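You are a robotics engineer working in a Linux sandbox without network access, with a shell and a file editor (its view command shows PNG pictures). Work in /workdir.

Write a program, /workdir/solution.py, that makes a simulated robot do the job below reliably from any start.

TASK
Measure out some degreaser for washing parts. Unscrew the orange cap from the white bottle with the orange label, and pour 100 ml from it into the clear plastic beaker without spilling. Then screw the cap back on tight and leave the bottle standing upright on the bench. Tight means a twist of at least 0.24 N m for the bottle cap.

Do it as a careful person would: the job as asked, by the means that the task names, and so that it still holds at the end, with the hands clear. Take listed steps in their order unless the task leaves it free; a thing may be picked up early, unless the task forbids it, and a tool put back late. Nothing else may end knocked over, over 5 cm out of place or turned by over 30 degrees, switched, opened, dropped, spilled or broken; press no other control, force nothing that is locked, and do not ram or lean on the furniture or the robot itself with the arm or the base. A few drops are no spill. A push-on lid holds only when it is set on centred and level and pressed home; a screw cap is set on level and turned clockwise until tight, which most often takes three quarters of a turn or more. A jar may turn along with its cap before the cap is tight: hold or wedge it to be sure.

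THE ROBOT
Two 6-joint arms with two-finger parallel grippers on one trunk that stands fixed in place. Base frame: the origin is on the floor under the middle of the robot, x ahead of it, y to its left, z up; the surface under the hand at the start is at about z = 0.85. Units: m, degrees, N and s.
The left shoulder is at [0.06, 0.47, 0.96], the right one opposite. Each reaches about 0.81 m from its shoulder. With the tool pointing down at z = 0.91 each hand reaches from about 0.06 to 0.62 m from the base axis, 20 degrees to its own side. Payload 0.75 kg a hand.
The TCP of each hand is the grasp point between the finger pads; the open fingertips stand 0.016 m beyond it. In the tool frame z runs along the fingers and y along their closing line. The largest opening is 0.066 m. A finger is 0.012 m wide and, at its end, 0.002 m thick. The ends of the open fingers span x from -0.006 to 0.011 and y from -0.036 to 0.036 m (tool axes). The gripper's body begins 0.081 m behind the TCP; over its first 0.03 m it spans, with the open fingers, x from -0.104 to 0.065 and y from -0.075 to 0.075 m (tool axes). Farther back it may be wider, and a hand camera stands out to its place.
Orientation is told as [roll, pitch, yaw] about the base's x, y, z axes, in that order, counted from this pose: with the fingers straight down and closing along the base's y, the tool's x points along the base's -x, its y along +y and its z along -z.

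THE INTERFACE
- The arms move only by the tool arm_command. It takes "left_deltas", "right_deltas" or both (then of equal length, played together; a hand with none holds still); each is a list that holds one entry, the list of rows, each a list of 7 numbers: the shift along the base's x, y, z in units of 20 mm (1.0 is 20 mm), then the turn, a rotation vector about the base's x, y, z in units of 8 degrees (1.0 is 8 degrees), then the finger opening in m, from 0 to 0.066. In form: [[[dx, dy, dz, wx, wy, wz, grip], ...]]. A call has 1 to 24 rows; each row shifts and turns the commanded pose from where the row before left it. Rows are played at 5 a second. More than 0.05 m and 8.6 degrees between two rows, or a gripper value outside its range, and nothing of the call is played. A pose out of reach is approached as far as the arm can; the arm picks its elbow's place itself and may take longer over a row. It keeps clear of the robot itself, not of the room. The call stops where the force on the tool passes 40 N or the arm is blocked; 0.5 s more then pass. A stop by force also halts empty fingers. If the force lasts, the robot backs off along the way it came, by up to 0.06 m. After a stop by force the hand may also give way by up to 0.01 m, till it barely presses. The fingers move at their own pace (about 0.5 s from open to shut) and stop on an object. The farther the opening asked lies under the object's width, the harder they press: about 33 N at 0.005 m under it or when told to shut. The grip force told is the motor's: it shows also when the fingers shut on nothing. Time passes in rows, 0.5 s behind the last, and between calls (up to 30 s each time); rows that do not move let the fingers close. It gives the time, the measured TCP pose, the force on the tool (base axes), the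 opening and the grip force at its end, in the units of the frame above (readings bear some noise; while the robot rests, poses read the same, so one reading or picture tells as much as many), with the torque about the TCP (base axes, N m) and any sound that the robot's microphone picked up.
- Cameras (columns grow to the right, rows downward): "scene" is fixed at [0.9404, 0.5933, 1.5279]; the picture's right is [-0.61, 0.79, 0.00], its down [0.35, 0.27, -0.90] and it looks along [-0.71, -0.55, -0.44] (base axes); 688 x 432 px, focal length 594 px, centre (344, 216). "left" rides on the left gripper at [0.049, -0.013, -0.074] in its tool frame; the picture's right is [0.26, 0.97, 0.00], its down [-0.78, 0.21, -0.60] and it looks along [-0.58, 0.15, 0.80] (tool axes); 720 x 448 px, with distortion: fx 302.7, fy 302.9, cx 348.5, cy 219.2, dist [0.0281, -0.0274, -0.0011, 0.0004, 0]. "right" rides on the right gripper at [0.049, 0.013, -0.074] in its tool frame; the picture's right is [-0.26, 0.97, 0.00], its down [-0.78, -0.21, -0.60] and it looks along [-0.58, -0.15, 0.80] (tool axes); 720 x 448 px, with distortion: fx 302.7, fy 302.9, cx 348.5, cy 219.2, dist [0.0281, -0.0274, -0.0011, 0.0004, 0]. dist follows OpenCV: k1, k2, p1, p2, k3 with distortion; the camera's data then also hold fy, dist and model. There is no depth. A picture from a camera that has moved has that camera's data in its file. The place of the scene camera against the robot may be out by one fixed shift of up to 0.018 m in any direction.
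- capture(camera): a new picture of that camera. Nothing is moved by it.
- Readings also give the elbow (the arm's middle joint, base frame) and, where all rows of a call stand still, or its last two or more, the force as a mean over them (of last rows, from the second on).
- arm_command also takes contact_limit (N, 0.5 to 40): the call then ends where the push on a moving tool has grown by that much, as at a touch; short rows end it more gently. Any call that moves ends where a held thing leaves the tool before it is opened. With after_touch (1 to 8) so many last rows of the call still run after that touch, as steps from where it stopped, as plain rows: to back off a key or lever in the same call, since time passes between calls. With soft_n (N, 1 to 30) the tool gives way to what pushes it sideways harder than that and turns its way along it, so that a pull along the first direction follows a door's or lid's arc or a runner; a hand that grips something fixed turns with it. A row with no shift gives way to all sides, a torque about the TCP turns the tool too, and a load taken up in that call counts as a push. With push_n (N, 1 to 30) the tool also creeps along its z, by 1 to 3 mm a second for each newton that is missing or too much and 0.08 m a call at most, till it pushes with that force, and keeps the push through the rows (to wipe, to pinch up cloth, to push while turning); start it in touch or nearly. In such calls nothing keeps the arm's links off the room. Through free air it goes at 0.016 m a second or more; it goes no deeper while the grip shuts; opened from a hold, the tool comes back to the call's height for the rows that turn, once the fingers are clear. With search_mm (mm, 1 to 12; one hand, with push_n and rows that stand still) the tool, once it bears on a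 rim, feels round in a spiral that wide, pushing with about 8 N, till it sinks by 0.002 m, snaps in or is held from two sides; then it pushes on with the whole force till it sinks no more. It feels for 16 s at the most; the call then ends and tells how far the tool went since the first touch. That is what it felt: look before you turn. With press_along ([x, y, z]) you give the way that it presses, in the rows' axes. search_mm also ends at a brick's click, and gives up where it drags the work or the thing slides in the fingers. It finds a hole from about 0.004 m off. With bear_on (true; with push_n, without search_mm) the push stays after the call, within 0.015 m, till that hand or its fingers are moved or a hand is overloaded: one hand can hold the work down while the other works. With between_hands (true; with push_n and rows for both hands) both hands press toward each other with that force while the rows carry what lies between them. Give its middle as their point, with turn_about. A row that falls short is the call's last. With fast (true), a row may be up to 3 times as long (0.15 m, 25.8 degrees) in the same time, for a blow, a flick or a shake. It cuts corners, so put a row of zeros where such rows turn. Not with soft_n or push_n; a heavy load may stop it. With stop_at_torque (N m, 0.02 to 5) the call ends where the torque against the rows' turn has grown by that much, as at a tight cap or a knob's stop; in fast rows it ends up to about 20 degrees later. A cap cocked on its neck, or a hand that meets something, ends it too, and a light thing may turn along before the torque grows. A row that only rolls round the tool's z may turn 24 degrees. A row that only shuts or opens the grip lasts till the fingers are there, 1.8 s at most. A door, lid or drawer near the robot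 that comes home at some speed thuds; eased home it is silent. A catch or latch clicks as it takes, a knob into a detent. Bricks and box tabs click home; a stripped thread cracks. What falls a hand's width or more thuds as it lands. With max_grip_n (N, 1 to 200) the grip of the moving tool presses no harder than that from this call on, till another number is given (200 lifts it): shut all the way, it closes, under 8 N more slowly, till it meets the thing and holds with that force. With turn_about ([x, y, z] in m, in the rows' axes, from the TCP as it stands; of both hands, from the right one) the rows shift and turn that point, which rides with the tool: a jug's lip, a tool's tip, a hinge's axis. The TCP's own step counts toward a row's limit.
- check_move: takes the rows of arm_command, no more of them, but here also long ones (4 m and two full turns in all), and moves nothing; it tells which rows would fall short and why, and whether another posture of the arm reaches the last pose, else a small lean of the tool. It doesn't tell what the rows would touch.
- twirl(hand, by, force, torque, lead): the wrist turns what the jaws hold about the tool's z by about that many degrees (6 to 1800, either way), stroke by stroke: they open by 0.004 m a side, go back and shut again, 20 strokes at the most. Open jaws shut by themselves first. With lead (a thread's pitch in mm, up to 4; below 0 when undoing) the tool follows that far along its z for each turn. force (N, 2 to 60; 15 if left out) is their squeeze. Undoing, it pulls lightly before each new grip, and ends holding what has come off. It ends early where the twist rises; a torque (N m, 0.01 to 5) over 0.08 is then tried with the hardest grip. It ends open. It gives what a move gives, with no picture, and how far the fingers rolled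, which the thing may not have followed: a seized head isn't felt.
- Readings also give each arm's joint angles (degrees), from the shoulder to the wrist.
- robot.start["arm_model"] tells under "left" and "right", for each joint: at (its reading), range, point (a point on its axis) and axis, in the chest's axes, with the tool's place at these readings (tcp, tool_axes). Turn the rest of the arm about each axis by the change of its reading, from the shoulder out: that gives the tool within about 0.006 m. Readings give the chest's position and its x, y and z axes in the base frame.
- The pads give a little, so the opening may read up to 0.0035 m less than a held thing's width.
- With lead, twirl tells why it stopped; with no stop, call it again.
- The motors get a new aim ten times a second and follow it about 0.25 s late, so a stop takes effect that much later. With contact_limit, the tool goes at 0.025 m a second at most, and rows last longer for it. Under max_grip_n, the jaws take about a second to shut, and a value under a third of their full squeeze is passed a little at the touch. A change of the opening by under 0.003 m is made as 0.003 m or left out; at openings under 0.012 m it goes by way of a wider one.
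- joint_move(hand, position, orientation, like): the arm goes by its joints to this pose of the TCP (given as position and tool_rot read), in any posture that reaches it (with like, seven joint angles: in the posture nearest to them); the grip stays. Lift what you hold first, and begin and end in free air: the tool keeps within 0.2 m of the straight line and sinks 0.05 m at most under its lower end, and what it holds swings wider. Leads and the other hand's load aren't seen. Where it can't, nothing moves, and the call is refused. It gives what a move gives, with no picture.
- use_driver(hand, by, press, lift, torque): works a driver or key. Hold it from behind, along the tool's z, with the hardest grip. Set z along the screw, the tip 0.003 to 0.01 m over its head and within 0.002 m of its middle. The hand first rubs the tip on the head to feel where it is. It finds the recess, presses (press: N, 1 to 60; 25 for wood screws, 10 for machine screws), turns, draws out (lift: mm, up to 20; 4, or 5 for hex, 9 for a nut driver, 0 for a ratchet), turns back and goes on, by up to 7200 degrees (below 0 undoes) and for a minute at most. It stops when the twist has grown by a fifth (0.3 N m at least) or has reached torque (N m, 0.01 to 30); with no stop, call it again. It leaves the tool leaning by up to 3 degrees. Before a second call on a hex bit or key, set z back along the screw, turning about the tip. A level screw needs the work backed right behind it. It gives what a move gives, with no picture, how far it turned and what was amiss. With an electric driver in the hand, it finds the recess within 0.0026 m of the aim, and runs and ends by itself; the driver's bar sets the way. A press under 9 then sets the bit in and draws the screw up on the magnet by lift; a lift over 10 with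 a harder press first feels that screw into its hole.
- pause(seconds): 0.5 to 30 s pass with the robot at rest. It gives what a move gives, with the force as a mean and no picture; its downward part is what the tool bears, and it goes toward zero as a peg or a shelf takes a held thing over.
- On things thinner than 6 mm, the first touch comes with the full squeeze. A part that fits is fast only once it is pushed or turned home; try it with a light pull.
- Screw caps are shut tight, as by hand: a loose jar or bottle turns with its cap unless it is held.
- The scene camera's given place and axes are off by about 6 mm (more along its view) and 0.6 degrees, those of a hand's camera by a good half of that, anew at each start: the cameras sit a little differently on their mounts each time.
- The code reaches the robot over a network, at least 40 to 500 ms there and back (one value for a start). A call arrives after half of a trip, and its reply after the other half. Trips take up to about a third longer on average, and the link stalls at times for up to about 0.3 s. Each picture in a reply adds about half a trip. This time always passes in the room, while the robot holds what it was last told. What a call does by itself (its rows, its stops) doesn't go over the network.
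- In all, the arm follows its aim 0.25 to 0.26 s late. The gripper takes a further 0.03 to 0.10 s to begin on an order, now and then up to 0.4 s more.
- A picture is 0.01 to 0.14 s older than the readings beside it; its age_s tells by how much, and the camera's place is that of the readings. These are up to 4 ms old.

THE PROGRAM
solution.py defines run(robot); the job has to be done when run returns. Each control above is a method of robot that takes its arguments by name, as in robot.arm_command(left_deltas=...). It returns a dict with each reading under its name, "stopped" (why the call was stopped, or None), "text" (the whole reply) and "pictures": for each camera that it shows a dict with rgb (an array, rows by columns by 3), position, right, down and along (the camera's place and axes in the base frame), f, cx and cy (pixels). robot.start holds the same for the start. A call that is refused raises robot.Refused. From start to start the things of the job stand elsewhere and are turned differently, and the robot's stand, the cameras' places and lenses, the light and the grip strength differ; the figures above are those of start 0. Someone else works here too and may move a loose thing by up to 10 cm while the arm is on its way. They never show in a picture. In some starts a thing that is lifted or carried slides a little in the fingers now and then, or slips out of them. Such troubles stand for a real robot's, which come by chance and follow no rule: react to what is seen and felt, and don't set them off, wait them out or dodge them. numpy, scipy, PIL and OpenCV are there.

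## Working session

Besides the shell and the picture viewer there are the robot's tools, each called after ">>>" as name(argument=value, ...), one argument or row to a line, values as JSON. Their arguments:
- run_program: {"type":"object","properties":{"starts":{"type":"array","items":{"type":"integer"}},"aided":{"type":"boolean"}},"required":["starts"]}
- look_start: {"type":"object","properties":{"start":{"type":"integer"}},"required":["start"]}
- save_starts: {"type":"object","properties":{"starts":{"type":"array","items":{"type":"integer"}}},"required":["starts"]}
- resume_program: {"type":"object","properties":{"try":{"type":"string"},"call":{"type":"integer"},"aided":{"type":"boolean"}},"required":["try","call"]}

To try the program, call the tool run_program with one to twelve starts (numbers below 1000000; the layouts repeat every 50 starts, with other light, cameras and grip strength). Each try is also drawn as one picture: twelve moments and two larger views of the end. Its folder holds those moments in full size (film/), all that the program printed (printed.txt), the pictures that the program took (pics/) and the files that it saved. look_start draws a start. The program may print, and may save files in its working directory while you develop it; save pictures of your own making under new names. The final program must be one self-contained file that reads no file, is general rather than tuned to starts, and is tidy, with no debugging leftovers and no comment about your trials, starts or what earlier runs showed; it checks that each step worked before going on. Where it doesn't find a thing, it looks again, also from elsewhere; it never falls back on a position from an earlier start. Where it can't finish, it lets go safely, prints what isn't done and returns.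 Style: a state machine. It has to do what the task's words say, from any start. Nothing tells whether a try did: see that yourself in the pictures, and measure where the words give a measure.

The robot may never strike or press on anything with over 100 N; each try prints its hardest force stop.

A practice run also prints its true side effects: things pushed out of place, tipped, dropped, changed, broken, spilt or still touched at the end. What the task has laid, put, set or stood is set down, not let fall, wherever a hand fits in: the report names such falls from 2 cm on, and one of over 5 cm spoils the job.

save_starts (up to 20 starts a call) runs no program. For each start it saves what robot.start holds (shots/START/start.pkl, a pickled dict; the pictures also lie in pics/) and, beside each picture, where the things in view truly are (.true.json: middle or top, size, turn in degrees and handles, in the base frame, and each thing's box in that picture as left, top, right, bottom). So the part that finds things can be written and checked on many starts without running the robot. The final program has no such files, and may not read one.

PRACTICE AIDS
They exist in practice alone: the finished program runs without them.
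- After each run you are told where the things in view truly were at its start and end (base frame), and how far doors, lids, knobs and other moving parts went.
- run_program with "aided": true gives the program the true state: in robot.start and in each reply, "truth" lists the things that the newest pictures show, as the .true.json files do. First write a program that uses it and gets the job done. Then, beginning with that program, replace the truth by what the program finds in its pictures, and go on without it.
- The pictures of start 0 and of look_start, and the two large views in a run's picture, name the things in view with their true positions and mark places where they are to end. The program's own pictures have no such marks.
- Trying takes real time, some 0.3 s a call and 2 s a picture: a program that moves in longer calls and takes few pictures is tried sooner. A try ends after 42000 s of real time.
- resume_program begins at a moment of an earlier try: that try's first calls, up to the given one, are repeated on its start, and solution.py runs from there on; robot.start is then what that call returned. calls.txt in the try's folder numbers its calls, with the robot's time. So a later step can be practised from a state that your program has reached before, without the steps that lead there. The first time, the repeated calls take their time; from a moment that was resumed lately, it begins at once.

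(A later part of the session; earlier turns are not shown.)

>>> run_program(
  starts=[45,54,12,41,48,49,8,30,2,5,9,13],
  aided=true,
)

```text
start 45: the program ran to its end; ended at 593 s after 492 calls; force stops 1, the hardest at 43 N; side effects: degreaser is still touched; picture: runs/065_start45/film.png
truly, at the start (base frame, m): degreaser bottle middle [0.467, 0.129, 0.944], turned 6.0 degrees; wash beaker middle [0.378, -0.226, 0.895], turned -2.0 degrees; bottle cap middle [0.467, 0.129, 1.033], turned 6.0 degrees; microfibre cloth middle [0.43, -0.562, 0.853], its own corners [[0.32, -0.467, 0.854], [0.335, -0.669, 0.853], [0.539, -0.657, 0.855], [0.526, -0.452, 0.856]], 100% lying open; nail brush middle [0.57, -0.42, 0.867], turned -5.0 degrees; yellow harness brake connector middle [0.599, 0.189, 0.865], turned -60.0 degrees; blue-ringed harness throttle connector middle [0.609, 0.203, 0.868], turned -80.0 degrees; lock ring middle [0.6, -0.33, 0.9], turned -90.0 degrees; green harness display connector middle [0.62, 0.201, 0.876], turned -59.0 degrees; yellow-ringed harness brake connector middle [0.607, 0.228, 0.864], turned -121.0 degrees; wiring harness middle [0.595, 0.239, 0.857], turned 163.0 degrees; harness branch middle [0.629, 0.249, 0.869]; harness branch middle [0.632, 0.244, 0.865]; harness branch middle [0.633, 0.247, 0.858]; harness cable middle [0.64, 0.219, 0.859]
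truly, at the end (base frame, m): degreaser bottle middle [0.386, 0.147, 0.944], turned 10.0 degrees; wash beaker middle [0.378, -0.226, 0.895], turned -2.0 degrees; bottle cap middle [0.377, 0.34, 0.858], turned -2.0 degrees; yellow harness brake connector middle [0.599, 0.189, 0.865], turned -60.0 degrees; wiring harness middle [0.595, 0.239, 0.857], turned 163.0 degrees; green harness display connector middle [0.62, 0.201, 0.876], turned -59.0 degrees; yellow-ringed harness brake connector middle [0.607, 0.228, 0.864], turned -121.0 degrees; harness branch middle [0.629, 0.249, 0.869]; harness branch middle [0.632, 0.244, 0.865]; harness main connector middle [0.644, 0.188, 0.856], turned 56.0 degrees; harness cable middle [0.64, 0.219, 0.859]; harness branch middle [0.633, 0.247, 0.858]; harness branch middle [0.639, 0.24, 0.859]; right brake handle middle [0.663, 0.106, 0.862], turned to -0.0 degrees (shut 0.0, open 22.0); brake lever lead middle [0.699, 0.058, 0.855]; right brake lever middle [0.725, 0.13, 0.865], turned -90.0 degrees
truly, parts that move: left brake handle turns from 0 (shut) to 22 (open) degrees: -0 at the start, -0 to -0 on the way, -0 at the end; right brake handle turns from 0 (shut) to 22 (open) degrees: -0 at the start, -0 to -0 on the way, -0 at the end
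266 pick_cap: the left hand does not see the cap
297 pick_cap: the left hand does not see the cap
321 pick_cap: the left arm was stopped on its way
375 pick_cap: the left hand does not see the cap
408 pick_cap: the left hand does not see the cap
441 pick_cap: the left hand does not see the cap
486 pick_cap: the left hand does not see the cap
492 Not done: the cap is not screwed back on tight; the bottle was not seen standing free

start 54: the program ran to its end; ended at 612 s after 395 calls; force stops 1, the hardest at 45 N; side effects: none; picture: runs/065_start54/film.png
truly, at the start (base frame, m): degreaser bottle middle [0.351, 0.096, 0.944], turned 88.0 degrees; wash beaker middle [0.319, -0.14, 0.895], turned 11.0 degrees; bottle cap middle [0.351, 0.096, 1.033], turned 88.0 degrees; yellow harness brake connector middle [0.549, 0.139, 0.865], turned -60.0 degrees; blue-ringed harness throttle connector middle [0.559, 0.153, 0.868], turned -80.0 degrees; yellow-ringed harness brake connector middle [0.557, 0.178, 0.864], turned -121.0 degrees; green harness display connector middle [0.57, 0.151, 0.876], turned -59.0 degrees; wiring harness middle [0.545, 0.189, 0.857], turned 163.0 degrees; harness branch middle [0.579, 0.199, 0.869]; harness branch middle [0.582, 0.194, 0.865]; harness branch middle [0.583, 0.197, 0.858]; harness cable middle [0.59, 0.169, 0.859]; right brake handle middle [0.613, 0.056, 0.862], turned to -0.0 degrees (shut 0.0, open 22.0)
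truly, at the end (base frame, m): degreaser bottle middle [0.339, 0.122, 0.944], turned 100.0 degrees; wash beaker middle [0.319, -0.14, 0.895], turned 11.0 degrees; bottle cap middle [0.333, 0.315, 0.858], turned 70.0 degrees; yellow harness brake connector middle [0.549, 0.139, 0.865], turned -60.0 degrees; blue-ringed harness throttle connector middle [0.559, 0.153, 0.868], turned -80.0 degrees; yellow-ringed harness brake connector middle [0.557, 0.178, 0.864], turned -121.0 degrees; green harness display connector middle [0.57, 0.151, 0.876], turned -59.0 degrees; harness branch middle [0.579, 0.199, 0.869]; harness branch middle [0.582, 0.194, 0.865]; harness cable middle [0.59, 0.169, 0.859]; harness main connector middle [0.594, 0.138, 0.856], turned 56.0 degrees; harness branch middle [0.589, 0.19, 0.859]; right brake handle middle [0.613, 0.056, 0.862], turned to -0.0 degrees (shut 0.0, open 22.0); right brake lever middle [0.675, 0.08, 0.865], turned -90.0 degrees; right brake plug middle [0.668, 0.084, 0.854], turned -17.0 degrees; right barrel adjuster middle [0.678, 0.128, 0.865], turned to 0.0 degrees (shut 0.0, open 1800.0)
truly, parts that move: right brake handle turns from 0 (shut) to 22 (open) degrees: -0 at the start, -0 to -0 on the way, -0 at the end; left brake handle turns from 0 (shut) to 22 (open) degrees: -0 at the start, -0 to -0 on the way, -0 at the end; left barrel adjuster turns from 0 (shut) to 1800 (open) degrees: 0 at the start, 0 to 0 on the way, 0 at the end; right barrel adjuster turns from 0 (shut) to 1800 (open) degrees: 0 at the start, 0 to 0 on the way, 0 at the end
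216 pick_cap: the left hand does not see the cap
247 pick_cap: the left hand does not see the cap
276 pick_cap: the left hand does not see the cap
307 pick_cap: the left hand does not see the cap
336 pick_cap: the left hand does not see the cap
360 pick_cap: the left arm was stopped on its way
388 pick_cap: the left hand does not see the cap
395 Not done: the cap is not screwed back on tight; the bottle was not seen standing free

start 12: the program ran to its end; ended at 570 s after 401 calls; force stops 2, the hardest at 45 N; side effects: none; picture: runs/065_start12/film.png
truly, at the start (base frame, m): degreaser bottle middle [0.367, 0.067, 0.944], turned 31.0 degrees; wash beaker middle [0.457, -0.153, 0.895], turned -164.0 degrees; bottle cap middle [0.367, 0.067, 1.033], turned 31.0 degrees; lock ring middle [0.55, -0.28, 0.9], turned -90.0 degrees; yellow harness brake connector middle [0.549, 0.239, 0.865], turned -60.0 degrees; blue-ringed harness throttle connector middle [0.559, 0.253, 0.868], turned -80.0 degrees; green harness display connector middle [0.57, 0.251, 0.876], turned -59.0 degrees; yellow-ringed harness brake connector middle [0.557, 0.278, 0.864], turned -121.0 degrees; wiring harness middle [0.545, 0.289, 0.857], turned 163.0 degrees; right brake handle middle [0.613, 0.156, 0.862], turned to -0.0 degrees (shut 0.0, open 22.0)
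truly, at the end (base frame, m): degreaser bottle middle [0.335, 0.101, 0.944], turned 34.0 degrees; wash beaker middle [0.457, -0.153, 0.895], turned -164.0 degrees; bottle cap middle [0.33, 0.301, 0.858], turned 10.0 degrees; yellow harness brake connector middle [0.549, 0.239, 0.865], turned -60.0 degrees; green harness display connector middle [0.57, 0.251, 0.876], turned -59.0 degrees; yellow-ringed harness brake connector middle [0.557, 0.278, 0.864], turned -121.0 degrees; right brake handle middle [0.613, 0.156, 0.862], turned to -0.0 degrees (shut 0.0, open 22.0); wiring harness middle [0.545, 0.289, 0.857], turned 163.0 degrees; harness main connector middle [0.594, 0.238, 0.856], turned 56.0 degrees; harness cable middle [0.59, 0.269, 0.859]; left brake handle middle [0.633, 0.038, 0.862], turned to -0.0 degrees (shut 0.0, open 22.0); harness branch middle [0.579, 0.299, 0.869]; harness branch middle [0.582, 0.294, 0.865]; harness branch middle [0.583, 0.297, 0.858]; harness branch middle [0.589, 0.29, 0.859]; brake lever lead middle [0.649, 0.108, 0.855]
truly, parts that move: right brake handle turns from 0 (shut) to 22 (open) degrees: -0 at the start, -0 to -0 on the way, -0 at the end; left brake handle turns from 0 (shut) to 22 (open) degrees: -0 at the start, -0 to -0 on the way, -0 at the end; left barrel adjuster turns from 0 (shut) to 1800 (open) degrees: 0 at the start, 0 to 0 on the way, 0 at the end
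240 pick_cap: the left hand does not see the cap
271 pick_cap: the left hand does not see the cap
290 pick_cap: the left hand does not see the cap
312 pick_cap: the left arm was stopped on its way
342 pick_cap: the left hand does not see the cap
371 pick_cap: the left hand does not see the cap
395 pick_cap: the left arm was stopped on its way
401 Not done: the cap is not screwed back on tight; the bottle was not seen standing free

start 41: the program ran to its end; ended at 448 s after 354 calls; force stops 1, the hardest at 43 N; side effects: none; picture: runs/065_start41/film.png
truly, at the start (base frame, m): degreaser bottle middle [0.378, 0.156, 0.944], turned -81.0 degrees; wash beaker middle [0.463, -0.125, 0.895], turned 134.0 degrees; bottle cap middle [0.378, 0.156, 1.033], turned -81.0 degrees; yellow harness brake connector middle [0.549, 0.189, 0.865], turned -60.0 degrees; blue-ringed harness throttle connector middle [0.559, 0.203, 0.868], turned -80.0 degrees; green harness display connector middle [0.57, 0.201, 0.876], turned -59.0 degrees; yellow-ringed harness brake connector middle [0.557, 0.228, 0.864], turned -121.0 degrees; wiring harness middle [0.545, 0.239, 0.857], turned 163.0 degrees; harness branch middle [0.579, 0.249, 0.869]; harness branch middle [0.582, 0.244, 0.865]; harness branch middle [0.583, 0.247, 0.858]; harness cable middle [0.59, 0.219, 0.859]; harness branch middle [0.589, 0.24, 0.859]; harness main connector middle [0.594, 0.188, 0.856], turned 56.0 degrees; right brake handle middle [0.613, 0.106, 0.862], turned to -0.0 degrees (shut 0.0, open 22.0); lock ring middle [0.55, -0.33, 0.9], turned -90.0 degrees
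truly, at the end (base frame, m): degreaser bottle middle [0.379, 0.156, 0.944], turned -80.0 degrees; wash beaker middle [0.463, -0.125, 0.895], turned 134.0 degrees; yellow harness brake connector middle [0.549, 0.189, 0.865], turned -60.0 degrees; bottle cap middle [0.342, 0.337, 0.858], turned -107.0 degrees; green harness display connector middle [0.57, 0.201, 0.876], turned -59.0 degrees; yellow-ringed harness brake connector middle [0.557, 0.228, 0.864], turned -121.0 degrees; wiring harness middle [0.545, 0.239, 0.857], turned 163.0 degrees; harness branch middle [0.579, 0.249, 0.869]; harness branch middle [0.582, 0.244, 0.865]; harness main connector middle [0.594, 0.188, 0.856], turned 56.0 degrees; harness cable middle [0.59, 0.219, 0.859]; harness branch middle [0.583, 0.247, 0.858]; harness branch middle [0.589, 0.24, 0.859]; right brake handle middle [0.613, 0.106, 0.862], turned to -0.0 degrees (shut 0.0, open 22.0); brake lever lead middle [0.649, 0.058, 0.855]; right brake lever middle [0.675, 0.13, 0.865], turned -90.0 degrees
truly, parts that move: right brake handle turns from 0 (shut) to 22 (open) degrees: -0 at the start, -0 to -0 on the way, -0 at the end; left brake handle turns from 0 (shut) to 22 (open) degrees: -0 at the start, -0 to -0 on the way, -0 at the end; left barrel adjuster turns from 0 (shut) to 1800 (open) degrees: 0 at the start, 0 to 0 on the way, 0 at the end
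221 pick_cap: the left hand does not see the cap
242 pick_cap: the left hand does not see the cap
263 pick_cap: the left hand does not see the cap
284 pick_cap: the left hand does not see the cap
305 pick_cap: the left hand does not see the cap
327 pick_cap: the left hand does not see the cap
348 pick_cap: the left hand does not see the cap
354 Not done: the cap is not screwed back on tight; the bottle was not seen standing free

start 48: the program ran to its end; ended at 633 s after 381 calls; force stops 1, the hardest at 45 N; side effects: degreaser is still touched; picture: runs/065_start48/film.png
truly, at the start (base frame, m): degreaser bottle middle [0.461, 0.068, 0.944], turned -33.0 degrees; wash beaker middle [0.381, -0.047, 0.895], turned 76.0 degrees; bottle cap middle [0.461, 0.068, 1.033], turned -33.0 degrees; lock ring middle [0.55, -0.28, 0.9], turned -90.0 degrees; yellow harness brake connector middle [0.549, 0.239, 0.865], turned -60.0 degrees; green harness display connector middle [0.57, 0.251, 0.876], turned -59.0 degrees; yellow-ringed harness brake connector middle [0.557, 0.278, 0.864], turned -121.0 degrees; wiring harness middle [0.545, 0.289, 0.857], turned 163.0 degrees
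truly, at the end (base frame, m): degreaser bottle middle [0.349, 0.167, 0.944], turned -27.0 degrees; wash beaker middle [0.381, -0.047, 0.895], turned 76.0 degrees; bottle cap middle [0.331, 0.35, 0.858], turned -55.0 degrees; right brake handle middle [0.613, 0.155, 0.862], turned to -0.0 degrees (shut 0.0, open 22.0); brake lever lead middle [0.649, 0.108, 0.855]; left brake handle middle [0.633, 0.038, 0.862], turned to -0.0 degrees (shut 0.0, open 22.0); left brake lever middle [0.652, 0.102, 0.865], turned -90.0 degrees; right brake lever middle [0.675, 0.18, 0.865], turned -90.0 degrees; right brake plug middle [0.668, 0.184, 0.854], turned -17.0 degrees; right barrel adjuster middle [0.678, 0.227, 0.865], turned to 0.0 degrees (shut 0.0, open 1800.0); brake lever lead middle [0.693, 0.172, 0.855]; test lead plug middle [0.541, 0.616, 0.855], turned 96.0 degrees; wrapped motor power lead middle [0.738, 0.077, 0.86]; black motor wire middle [0.747, 0.188, 0.862]; speed sensor lead middle [0.744, 0.104, 0.86]; motor signal cable middle [0.745, 0.097, 0.858]
truly, parts that move: left brake handle turns from 0 (shut) to 22 (open) degrees: -0 at the start, -0 to -0 on the way, -0 at the end; right brake handle turns from 0 (shut) to 22 (open) degrees: -0 at the start, -0 to -0 on the way, -0 at the end; left barrel adjuster turns from 0 (shut) to 1800 (open) degrees: 0 at the start, 0 to 0 on the way, 0 at the end; right barrel adjuster turns from 0 (shut) to 1800 (open) degrees: 0 at the start, 0 to 0 on the way, 0 at the end
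227 the bottle has shifted in the fingers
251 pick_cap: the left hand does not see the cap
271 pick_cap: the left hand does not see the cap
289 pick_cap: the left hand does not see the cap
309 pick_cap: the left hand does not see the cap
337 pick_cap: the left hand does not see the cap
354 pick_cap: the left hand does not see the cap
375 pick_cap: the left hand does not see the cap
381 Not done: the cap is not screwed back on tight; the bottle was not seen standing free

start 49: the program ran to its end; ended at 470 s after 345 calls; force stops 0; side effects: degreaser is still touched; picture: runs/065_start49/film.png
truly, at the start (base frame, m): degreaser bottle middle [0.494, 0.122, 0.944], turned -123.0 degrees; wash beaker middle [0.551, -0.073, 0.895], turned 136.0 degrees; bottle cap middle [0.494, 0.122, 1.033], turned -123.0 degrees; wiring harness middle [0.645, 0.189, 0.857], turned 163.0 degrees; yellow harness brake connector middle [0.649, 0.139, 0.865], turned -60.0 degrees
truly, at the end (base frame, m): degreaser bottle middle [0.406, 0.154, 0.944], turned -119.0 degrees; wash beaker middle [0.551, -0.073, 0.895], turned 136.0 degrees; bottle cap middle [0.422, 0.336, 0.858], turned -138.0 degrees; yellow harness brake connector middle [0.649, 0.139, 0.865], turned -60.0 degrees; wiring harness middle [0.645, 0.189, 0.857], turned 163.0 degrees; blue-ringed harness throttle connector middle [0.659, 0.153, 0.868], turned -80.0 degrees; yellow-ringed harness brake connector middle [0.657, 0.178, 0.864], turned -121.0 degrees; green harness display connector middle [0.67, 0.151, 0.876], turned -59.0 degrees; harness branch middle [0.679, 0.199, 0.869]; harness branch middle [0.682, 0.194, 0.865]; harness branch middle [0.683, 0.197, 0.858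]; harness cable middle [0.69, 0.169, 0.859]; harness branch middle [0.689, 0.19, 0.859]; harness main connector middle [0.694, 0.138, 0.856], turned 56.0 degrees; right brake handle middle [0.713, 0.056, 0.862], turned to -0.0 degrees (shut 0.0, open 22.0); test lead plug middle [0.641, 0.516, 0.855], turned 96.0 degrees
truly, parts that move: left brake handle turns from 0 (shut) to 22 (open) degrees: -0 at the start, -0 to -0 on the way, -0 at the end; right brake handle turns from 0 (shut) to 22 (open) degrees: -0 at the start, -0 to -0 on the way, -0 at the end; left barrel adjuster turns from 0 (shut) to 1800 (open) degrees: 0 at the start, 0 to 0 on the way, 0 at the end; right barrel adjuster turns from 0 (shut) to 1800 (open) degrees: 0 at the start, 0 to 0 on the way, 0 at the end
110 lay_cap: the left hand does not see the cap
263 pick_cap: the left hand does not see the cap
276 pick_cap: the left hand does not see the cap
288 pick_cap: the left hand does not see the cap
301 pick_cap: the left hand does not see the cap
313 pick_cap: the left hand does not see the cap
326 pick_cap: the left hand does not see the cap
339 pick_cap: the left hand does not see the cap
345 Not done: the cap is not screwed back on tight; the bottle was not seen standing free

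start 8: the program ran to its end; ended at 558 s after 388 calls; force stops 1, the hardest at 40 N; side effects: none; picture: runs/065_start8/film.png
truly, at the start (base frame, m): degreaser bottle middle [0.487, -0.032, 0.944], turned -137.0 degrees; wash beaker middle [0.399, -0.227, 0.895], turned 59.0 degrees; bottle cap middle [0.487, -0.032, 1.033], turned -137.0 degrees; test lead plug middle [0.541, 0.516, 0.855], turned 96.0 degrees; lock ring middle [0.55, -0.38, 0.9], turned -90.0 degrees
truly, at the end (base frame, m): degreaser bottle middle [0.368, 0.139, 0.944], turned -111.0 degrees; wash beaker middle [0.399, -0.227, 0.895], turned 59.0 degrees; yellow harness brake connector middle [0.549, 0.139, 0.865], turned -60.0 degrees; bottle cap middle [0.346, 0.317, 0.858], turned -136.0 degrees; blue-ringed harness throttle connector middle [0.559, 0.153, 0.868], turned -80.0 degrees; wiring harness middle [0.545, 0.189, 0.857], turned 163.0 degrees; yellow-ringed harness brake connector middle [0.557, 0.178, 0.864], turned -121.0 degrees; green harness display connector middle [0.57, 0.151, 0.876], turned -59.0 degrees; harness branch middle [0.579, 0.199, 0.869]; harness branch middle [0.582, 0.194, 0.865]; harness branch middle [0.583, 0.197, 0.858]; harness cable middle [0.59, 0.168, 0.859]; harness branch middle [0.589, 0.19, 0.859]; harness main connector middle [0.594, 0.137, 0.856], turned 56.0 degrees; right brake handle middle [0.613, 0.055, 0.862], turned to -0.0 degrees (shut 0.0, open 22.0); right brake lever middle [0.675, 0.08, 0.865], turned -90.0 degrees
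truly, parts that move: left brake handle turns from 0 (shut) to 22 (open) degrees: -0 at the start, -0 to -0 on the way, -0 at the end; left barrel adjuster turns from 0 (shut) to 1800 (open) degrees: 0 at the start, 0 to 0 on the way, 0 at the end; right brake handle turns from 0 (shut) to 22 (open) degrees: -0 at the start, -0 to -0 on the way, -0 at the end
43 the bottle has shifted in the fingers
217 the bottle has shifted in the fingers
246 pick_cap: the left hand does not see the cap
268 pick_cap: the left hand does not see the cap
291 pick_cap: the left hand does not see the cap
313 pick_cap: the left hand does not see the cap
338 pick_cap: the left arm was stopped on its way
360 pick_cap: the left hand does not see the cap
382 pick_cap: the left hand does not see the cap
388 Not done: the cap is not screwed back on tight; the bottle was not seen standing free

start 30: the program ran to its end; ended at 587 s after 345 calls; force stops 0; side effects: none; picture: runs/065_start30/film.png
truly, at the start (base frame, m): degreaser bottle middle [0.497, -0.025, 0.944], turned -78.0 degrees; wash beaker middle [0.476, -0.226, 0.895], turned -4.0 degrees; bottle cap middle [0.497, -0.025, 1.033], turned -78.0 degrees; yellow harness brake connector middle [0.599, 0.139, 0.865], turned -60.0 degrees; blue-ringed harness throttle connector middle [0.609, 0.153, 0.868], turned -80.0 degrees; green harness display connector middle [0.62, 0.151, 0.876], turned -59.0 degrees; yellow-ringed harness brake connector middle [0.607, 0.178, 0.864], turned -121.0 degrees; wiring harness middle [0.595, 0.189, 0.857], turned 163.0 degrees
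truly, at the end (base frame, m): degreaser bottle middle [0.386, 0.133, 0.944], turned -64.0 degrees; wash beaker middle [0.476, -0.226, 0.895], turned -4.0 degrees; bottle cap middle [0.384, 0.321, 0.858], turned -87.0 degrees; yellow harness brake connector middle [0.599, 0.139, 0.865], turned -60.0 degrees; wiring harness middle [0.595, 0.189, 0.857], turned 163.0 degrees; blue-ringed harness throttle connector middle [0.609, 0.153, 0.868], turned -80.0 degrees; yellow-ringed harness brake connector middle [0.607, 0.178, 0.864], turned -121.0 degrees; green harness display connector middle [0.62, 0.151, 0.876], turned -59.0 degrees; harness branch middle [0.629, 0.199, 0.869]; harness branch middle [0.632, 0.194, 0.865]; harness branch middle [0.633, 0.197, 0.858]; harness cable middle [0.64, 0.169, 0.859]; harness branch middle [0.639, 0.19, 0.859]; harness main connector middle [0.644, 0.138, 0.856], turned 56.0 degrees; right brake handle middle [0.663, 0.056, 0.862], turned to -0.0 degrees (shut 0.0, open 22.0); right brake lever middle [0.725, 0.08, 0.865], turned -90.0 degrees
truly, parts that move: left brake handle turns from 0 (shut) to 22 (open) degrees: -0 at the start, -0 to -0 on the way, -0 at the end; right brake handle turns from 0 (shut) to 22 (open) degrees: -0 at the start, -0 to -0 on the way, -0 at the end; left barrel adjuster turns from 0 (shut) to 1800 (open) degrees: 0 at the start, 0 to 0 on the way, 0 at the end
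210 the bottle has shifted in the fingers
234 pick_cap: the left hand does not see the cap
252 pick_cap: the left hand does not see the cap
270 pick_cap: the left hand does not see the cap
288 pick_cap: the left hand does not see the cap
305 pick_cap: the left hand does not see the cap
321 pick_cap: the left hand does not see the cap
339 pick_cap: the left hand does not see the cap
345 Not done: the cap is not screwed back on tight; the bottle was not seen standing free

start 2: the program ran to its end; ended at 414 s after 221 calls; force stops 0; side effects: none; picture: runs/065_start2/film.png
truly, at the start (base frame, m): degreaser bottle middle [0.408, 0.056, 0.944], turned -26.0 degrees; wash beaker middle [0.473, -0.075, 0.895], turned -170.0 degrees; bottle cap middle [0.408, 0.056, 1.033], turned -26.0 degrees; yellow harness brake connector middle [0.599, 0.189, 0.865], turned -60.0 degrees; blue-ringed harness throttle connector middle [0.609, 0.203, 0.868], turned -80.0 degrees; green harness display connector middle [0.62, 0.201, 0.876], turned -59.0 degrees; yellow-ringed harness brake connector middle [0.607, 0.228, 0.864], turned -121.0 degrees; wiring harness middle [0.595, 0.239, 0.857], turned 163.0 degrees; harness branch middle [0.629, 0.249, 0.869]; harness branch middle [0.632, 0.244, 0.865]; harness branch middle [0.633, 0.247, 0.858]; harness cable middle [0.64, 0.218, 0.859]
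truly, at the end (base frame, m): degreaser bottle middle [0.379, 0.141, 0.944], turned 1.0 degrees; wash beaker middle [0.473, -0.075, 0.895], turned -170.0 degrees; bottle cap middle [0.383, 0.334, 0.858], turned -25.0 degrees; harness main connector middle [0.644, 0.187, 0.856], turned 56.0 degrees; harness cable middle [0.64, 0.218, 0.859]; right brake handle middle [0.663, 0.105, 0.862], turned to -0.0 degrees (shut 0.0, open 22.0); brake lever lead middle [0.699, 0.058, 0.855]; right brake lever middle [0.725, 0.13, 0.865], turned -90.0 degrees; left brake lever middle [0.702, 0.052, 0.865], turned -90.0 degrees; right brake plug middle [0.718, 0.134, 0.854], turned -17.0 degrees; right barrel adjuster middle [0.728, 0.177, 0.865], turned to 0.0 degrees (shut 0.0, open 1800.0); brake lever lead middle [0.743, 0.122, 0.855]; black motor wire middle [0.797, 0.138, 0.862]; wrapped motor power lead middle [0.788, 0.027, 0.86]; speed sensor lead middle [0.794, 0.054, 0.86]; motor signal cable middle [0.795, 0.047, 0.858]
truly, parts that move: left brake handle turns from 0 (shut) to 22 (open) degrees: -0 at the start, -0 to -0 on the way, -0 at the end; right brake handle turns from 0 (shut) to 22 (open) degrees: -0 at the start, -0 to -0 on the way, -0 at the end; right barrel adjuster turns from 0 (shut) to 1800 (open) degrees: 0 at the start, 0 to 0 on the way, 0 at the end
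106 pick_cap: the left hand does not see the cap
124 pick_cap: the left hand does not see the cap
142 pick_cap: the left hand does not see the cap
160 pick_cap: the left hand does not see the cap
178 pick_cap: the left hand does not see the cap
197 pick_cap: the left hand does not see the cap
215 pick_cap: the left hand does not see the cap
221 Not done: the cap is not screwed back on tight; the bottle was not seen standing free

start 5: the program ran to its end; ended at 488 s after 306 calls; force stops 2, the hardest at 44 N; side effects: degreaser is still touched; picture: runs/065_start5/film.png
truly, at the start (base frame, m): degreaser bottle middle [0.38, 0.169, 0.944], turned 26.0 degrees; wash beaker middle [0.361, 0.015, 0.895], turned 126.0 degrees; bottle cap middle [0.38, 0.169, 1.033], turned 26.0 degrees; microfibre cloth middle [0.43, -0.512, 0.853], its own corners [[0.32, -0.417, 0.854], [0.335, -0.619, 0.853], [0.539, -0.607, 0.855], [0.526, -0.402, 0.856]], 100% lying open; nail brush middle [0.57, -0.37, 0.867], turned -5.0 degrees; yellow harness brake connector middle [0.599, 0.239, 0.865], turned -60.0 degrees; wiring harness middle [0.595, 0.289, 0.857], turned 163.0 degrees; yellow-ringed harness brake connector middle [0.607, 0.278, 0.864], turned -121.0 degrees; blue-ringed harness throttle connector middle [0.609, 0.253, 0.868], turned -80.0 degrees; green harness display connector middle [0.62, 0.251, 0.876], turned -59.0 degrees; sponge middle [0.53, -0.68, 0.866]; harness branch middle [0.629, 0.299, 0.869]; harness branch middle [0.632, 0.294, 0.865]; harness branch middle [0.633, 0.297, 0.858]
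truly, at the end (base frame, m): degreaser bottle middle [0.358, 0.165, 0.944], turned 27.0 degrees; wash beaker middle [0.361, 0.015, 0.895], turned 126.0 degrees; bottle cap middle [0.379, 0.353, 0.858], turned 9.0 degrees; brake lever lead middle [0.699, 0.108, 0.855]; left brake handle middle [0.683, 0.038, 0.862], turned to -0.0 degrees (shut 0.0, open 22.0); test lead plug middle [0.591, 0.616, 0.855], turned 96.0 degrees; motor signal cable middle [0.795, 0.098, 0.858]
truly, parts that move: right brake handle turns from 0 (shut) to 22 (open) degrees: -0 at the start, -0 to -0 on the way, -0 at the end; left brake handle turns from 0 (shut) to 22 (open) degrees: -0 at the start, -0 to -0 on the way, -0 at the end
127 pick_cap: the left arm was stopped on its way
155 pick_cap: the left hand does not see the cap
186 pick_cap: the left hand does not see the cap
215 pick_cap: the left hand does not see the cap
238 pick_cap: the left arm was stopped on its way
268 pick_cap: the left hand does not see the cap
299 pick_cap: the left hand does not see the cap
306 Not done: the cap is not screwed back on tight; the bottle was not seen standing free

start 9: the program ran to its end; ended at 345 s after 222 calls; force stops 0; side effects: none; picture: runs/065_start9/film.png
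truly, at the start (base frame, m): degreaser bottle middle [0.425, 0.138, 0.944], turned -125.0 degrees; wash beaker middle [0.539, -0.21, 0.895], turned 43.0 degrees; bottle cap middle [0.425, 0.138, 1.033], turned -125.0 degrees; microfibre cloth middle [0.48, -0.512, 0.853], its own corners [[0.37, -0.417, 0.854], [0.385, -0.619, 0.853], [0.589, -0.607, 0.855], [0.576, -0.402, 0.856]], 100% lying open; nail brush middle [0.62, -0.37, 0.867], turned -5.0 degrees
truly, at the end (base frame, m): degreaser bottle middle [0.4, 0.161, 0.944], turned -122.0 degrees; wash beaker middle [0.539, -0.21, 0.895], turned 43.0 degrees; bottle cap middle [0.41, 0.323, 0.858], turned -145.0 degrees; yellow harness brake connector middle [0.649, 0.239, 0.865], turned -60.0 degrees; green harness display connector middle [0.67, 0.251, 0.876], turned -59.0 degrees; wiring harness middle [0.645, 0.289, 0.857], turned 163.0 degrees; yellow-ringed harness brake connector middle [0.657, 0.278, 0.864], turned -121.0 degrees; harness main connector middle [0.694, 0.238, 0.856], turned 56.0 degrees; harness branch middle [0.679, 0.299, 0.869]; harness cable middle [0.69, 0.269, 0.859]; harness branch middle [0.682, 0.294, 0.865]; right brake handle middle [0.713, 0.156, 0.862], turned to -0.0 degrees (shut 0.0, open 22.0); harness branch middle [0.683, 0.297, 0.858]; harness branch middle [0.689, 0.29, 0.859]; brake lever lead middle [0.749, 0.108, 0.855]; left brake handle middle [0.733, 0.038, 0.862], turned to -0.0 degrees (shut 0.0, open 22.0)
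truly, parts that move: right brake handle turns from 0 (shut) to 22 (open) degrees: -0 at the start, -0 to -0 on the way, -0 at the end; left brake handle turns from 0 (shut) to 22 (open) degrees: -0 at the start, -0 to -0 on the way, -0 at the end
100 pick_cap: the left hand does not see the cap
136 offer: the cap is not in the left hand
136 the cap has slipped from the left hand
161 pick_cap: the left hand does not see the cap
179 pick_cap: the left hand does not see the cap
197 pick_cap: the left hand does not see the cap
215 pick_cap: the left hand does not see the cap
222 Not done: the cap is not screwed back on tight; the bottle was not seen standing free

start 13: the program ran to its end; ended at 403 s after 281 calls; force stops 1, the hardest at 47 N; side effects: none; picture: runs/065_start13/film.png
truly, at the start (base frame, m): degreaser bottle middle [0.549, 0.072, 0.944], turned -97.0 degrees; wash beaker middle [0.447, -0.133, 0.895], turned 76.0 degrees; bottle cap middle [0.549, 0.072, 1.033], turned -97.0 degrees
truly, at the end (base frame, m): degreaser bottle middle [0.397, 0.168, 0.944], turned -65.0 degrees; wash beaker middle [0.447, -0.133, 0.895], turned 76.0 degrees; bottle cap middle [0.422, 0.341, 0.858], turned -85.0 degrees; yellow harness brake connector middle [0.649, 0.189, 0.865], turned -60.0 degrees; wiring harness middle [0.645, 0.239, 0.857], turned 163.0 degrees; blue-ringed harness throttle connector middle [0.659, 0.203, 0.868], turned -80.0 degrees; yellow-ringed harness brake connector middle [0.657, 0.228, 0.864], turned -121.0 degrees; green harness display connector middle [0.67, 0.201, 0.876], turned -59.0 degrees; harness branch middle [0.679, 0.249, 0.869]; harness branch middle [0.682, 0.244, 0.865];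 harness branch middle [0.683, 0.247, 0.858]; harness cable middle [0.69, 0.219, 0.859]; harness main connector middle [0.694, 0.188, 0.856], turned 56.0 degrees; harness branch middle [0.689, 0.24, 0.859]; right brake handle middle [0.713, 0.106, 0.862], turned to -0.0 degrees (shut 0.0, open 22.0); brake lever lead middle [0.749, 0.058, 0.855]
truly, parts that move: left brake handle turns from 0 (shut) to 22 (open) degrees: -0 at the start, -0 to -0 on the way, -0 at the end; right brake handle turns from 0 (shut) to 22 (open) degrees: -0 at the start, -0 to -0 on the way, -0 at the end
127 pick_cap: the left hand does not see the cap
150 pick_cap: the left hand does not see the cap
173 pick_cap: the left hand does not see the cap
196 pick_cap: the left hand does not see the cap
220 pick_cap: the left hand does not see the cap
246 pick_cap: the left hand missed the cap
274 pick_cap: the left hand does not see the cap
281 Not done: the cap is not screwed back on tight; the bottle was not seen standing free
```

```bash
cd /workdir; cp dev/solution_062.py solution.py; for s in 2 13; do echo "#### $s"; awk '/== .* lay_cap/{p=1} p' runs/065_start$s/log.txt | grep -v -E "gauge|look_round|lean" | sed 's/ ker=.*//; s/ q=\[[^]]*\]//g; s/tle=[^ ]* [^ ]* [^ ]*//' | cut -c1-215 | head -32; done
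```

```text
#### 2
== 73 t=125.0 lay_cap
   land from left p=[0.3844 0.3351 0.8896] aim-p=[ 5. -2. -1.] w=0.032 q= to left p=[0.3883 0.3334 0.8661] aim-p=[  1.  -0. -20.] w=0.032
[87 t=146.9] free_left left p=[0.3849 0.3351 0.9212] aim-p=[ 4. -2.  9.] w=0.066
[89 t=148.2] sight_cap in tool [-1.7257 -0.4042 58.4211] [-0.029   0.0241] cam=0.83 sup=[0.81] left p=[0.3852 0.335  0.9227] aim-p=[ 4. -2.  7.] w=0.066
[89 t=148.2] lay_cap lying=[0.3806 0.3386 0.8565] up=[ 0.0253 -0.0231] left p=[0.3852 0.335  0.9227] aim-p=[ 4. -2.  7.] w=0.066  cap=[0.383, 0.334, 0.858]/0/-25
== 90 t=152.3 bring
== 92 t=152.3 pick_cap
[100 t=175.8] sight_cap in tool [ 7.4854 -6.0116 46.9286] [-0.0063  0.0048] cam=0.85 sup=[0.85] left p=[0.3737 0.3392 0.9114] aim-p=[ 2. -0. -7.] w=0.066
[103 t=179.4] sight_cap in tool [ 0.5232 -0.5411 21.6215] [0.0007 0.0013] cam=0.85 sup=[0.77] left p=[0.382  0.3376 0.8863] aim-p=[ 2. -0. -7.] w=0.066
[106 t=183.4] SETBACK the left hand does not see the cap left p=[0.3829 0.3379 0.8664] aim-p=[ 1. -0. -8.] w=0.066 right p=[0.3678 0.15   0.9417] aim-p=[-0. -1.  7.] w=0.0624  cap=[0.383, 0.334, 0.858]/0/-25
PRINT pick_cap: the left hand does not see the cap
== 106 t=183.4 take_stock
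== 106 t=183.4 put_back
== 108 t=189.1 bring
== 110 t=189.1 pick_cap
[118 t=211.1] sight_cap in tool [ 7.0731 -7.4098 45.9982] [-0.0099 -0.0041] cam=0.85 sup=[0.84] left p=[0.3725 0.3382 0.9103] aim-p=[ 2. -1. -7.] w=0.066
[121 t=214.7] sight_cap in tool [-0.028  -0.7149 20.8113] [0.0024 0.0029] cam=0.85 sup=[0.78] left p=[0.3821 0.3371 0.8859] aim-p=[ 2.  0. -7.] w=0.066
[124 t=218.5] SETBACK the left hand does not see the cap left p=[0.3824 0.3384 0.8665] aim-p=[ 2. -0. -7.] w=0.0657 right p=[0.3675 0.15   0.9418] aim-p=[-0. -1.  7.] w=0.0624  cap=[0.383, 0.334, 0.858]/0/-25
PRINT pick_cap: the left hand does not see the cap
== 124 t=218.5 take_stock
== 124 t=218.5 put_back
== 126 t=224.3 bring
== 128 t=224.3 pick_cap
[136 t=245.0] sight_cap in tool [ 6.4305 -4.7272 47.6743] [-0.0011 -0.0041] cam=0.85 sup=[0.83] left p=[0.3749 0.3392 0.9121] aim-p=[ 2. -2. -7.] w=0.066
[139 t=248.4] sight_cap in tool [ 0.7497 -1.259  20.9201] [ 0.0006 -0.0006] cam=0.85 sup=[0.78] left p=[0.3813 0.3371 0.8858] aim-p=[ 3. -1. -6.] w=0.066
[142 t=252.2] SETBACK the left hand does not see the cap left p=[0.3829 0.338  0.8665] aim-p=[ 2. -1. -7.] w=0.0657 right p=[0.3675 0.15   0.9418] aim-p=[-0. -1.  7.] w=0.0624  cap=[0.383, 0.334, 0.858]/0/-25
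PRINT pick_cap: the left hand does not see the cap
== 142 t=252.2 take_stock
== 142 t=252.2 put_back
== 144 t=257.9 bring
== 146 t=257.9 pick_cap
[154 t=279.7] sight_cap in tool [ 7.6566 -6.3715 44.4415] [-0.0029  0.003 ] cam=0.85 sup=[0.82] left p=[0.3731 0.3393 0.909 ] aim-p=[ 3. -1. -5.] w=0.066
#### 13
== 84 t=115.0 lay_cap
   land from left p=[0.4298 0.3466 0.8926] aim-p=[ 5. -5. -2.] w=0.0324 q to left p=[0.4346 0.3446 0.867 ] aim-p=[  1.  -3. -18.] w=0.032
[99 t=135.6] free_left left p=[0.4301 0.3468 0.9307] aim-p=[ 5. -5. 11.] w=0.066
[101 t=136.8] sight_cap in tool [-0.16    1.8583 67.3374] [-0.0259  0.0173] cam=0.86 sup=[0.86] left p=[0.4305 0.3469 0.9312] aim-p=[ 5. -5. 10.] w=0.066
[101 t=136.8] lay_cap lying=[0.4323 0.3453 0.8559] up=[-0.0706  0.0136] left p=[0.4305 0.3469 0.9312] aim-p=[ 5. -5. 10.] w=0.066  cap=[0.431, 0.348, 0.858]/0/-87
== 102 t=140.4 bring
== 104 t=140.4 pick_cap
[112 t=159.0] sight_cap in tool [-9.4479  2.4029 43.3554] [ 0.002  -0.0054] cam=0.86 sup=[0.8] left p=[0.4351 0.3404 0.9078] aim-p=[ 2. -4. -4.] w=0.066
[115 t=161.9] sight_cap in tool [-1.8415 -2.04   22.6666] [-0.0015  0.0051] cam=0.86 sup=[0.77] left p=[0.428  0.3444 0.8872] aim-p=[ 3. -3. -5.] w=0.066
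[127 t=173.3] SETBACK the left hand does not see the cap left p=[0.4302 0.3467 0.8676] aim-p=[ -2.  -0. -17.] w=0.066 right p=[0.3769 0.1831 0.9372] aim-p=[1. 0. 8.] w=0.0624  cap=[0.431, 0.348, 0.858]/0/-87
PRINT pick_cap: the left hand does not see the cap
== 127 t=173.3 take_stock
== 127 t=173.3 put_back
== 130 t=179.6 bring
== 132 t=179.6 pick_cap
[140 t=198.4] sight_cap in tool [-9.3726  2.2455 45.0626] [-0.0031  0.0018] cam=0.86 sup=[0.8] left p=[0.4353 0.3403 0.9096] aim-p=[ 2. -4. -6.] w=0.066
[143 t=201.4] sight_cap in tool [-2.8469 -1.633  19.8413] [0.0004 0.0034] cam=0.86 sup=[0.82] left p=[0.429  0.344  0.8846] aim-p=[ 2. -2. -5.] w=0.066
[150 t=208.2] SETBACK the left hand does not see the cap left p=[0.43   0.3464 0.8676] aim-p=[  1.  -1. -16.] w=0.066 right p=[0.377  0.183  0.9371] aim-p=[1. 0. 9.] w=0.0624  cap=[0.431, 0.348, 0.858]/0/-87
PRINT pick_cap: the left hand does not see the cap
== 150 t=208.2 take_stock
== 150 t=208.2 put_back
== 153 t=214.2 bring
== 155 t=214.2 pick_cap
[163 t=232.6] sight_cap in tool [-10.1502   2.168   46.2749] [-0.0015  0.0016] cam=0.86 sup=[0.79] left p=[0.4355 0.3401 0.9105] aim-p=[ 1. -3. -4.] w=0.066
[166 t=235.5] sight_cap in tool [-0.1917 -1.3476 21.5229] [0.0004 0.0017] cam=0.86 sup=[0.81] left p=[0.4278 0.3461 0.8861] aim-p=[ 2. -3. -5.] w=0.066
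[173 t=242.6] SETBACK the left hand does not see the cap left p=[0.4306 0.3464 0.8676] aim-p=[ -0.   1. -17.] w=0.066 right p=[0.3772 0.1829 0.937 ] aim-p=[1. 1. 9.] w=0.0622  cap=[0.431, 0.348, 0.858]/0/-87
PRINT pick_cap: the left hand does not see the cap
== 173 t=242.6 take_stock
== 173 t=242.6 put_back
== 176 t=248.8 bring
== 178 t=248.8 pick_cap
[186 t=266.8] sight_cap in tool [-9.2118  1.6064 44.5861] [-0.0013  0.0001] cam=0.86 sup=[0.78] left p=[0.4346 0.3405 0.9088] aim-p=[ 2. -2. -4.] w=0.066
```

```bash
cd /workdir; ls runs/065_start2/pics/*left.png | tr '\n' ' ' | sed 's#runs/065_start2/pics/##g'
```

```text
000_left.png 055_left.png 060_left.png 065_left.png 069_left.png 074_left.png 080_left.png 088_left.png 109_left.png 116_left.png 121_left.png 124_left.png 128_left.png 136_left.png 141_left.png 144_left.png 147_left.png 156_left.png 161_left.png 164_left.png 167_left.png 176_left.png 180_left.png 184_left.png 187_left.png 195_left.png 199_left.png 203_left.png 206_left.png 214_left.png 218_left.png 221_left.png 226_left.png 234_left.png 238_left.png 241_left.png 245_left.png 
```

```bash
cd /workdir && md5sum solution.py dev/solution_062.py && wc -l src/*.py solution.py && ls runs | tail -20 && cat dev/mk.sh
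```

```text
c449bf8731e18d773c3f1053fed4f4af  solution.py
c449bf8731e18d773c3f1053fed4f4af  dev/solution_062.py
   117 src/a_head.py
   261 src/b_view.py
   282 src/c_find.py
    29 src/d_level.py
   251 src/e_arms.py
   158 src/f_plan.py
   887 src/g_job.py
  1901 solution.py
  3886 total
064_start41
064_start45
064_start48
064_start49
064_start5
064_start54
064_start8
064_start9
065_start12
065_start13
065_start2
065_start30
065_start41
065_start45
065_start48
065_start49
065_start5
065_start54
065_start8
065_start9
#!/bin/bash
cat /workdir/src/*.py "$@" > /workdir/solution.py
```

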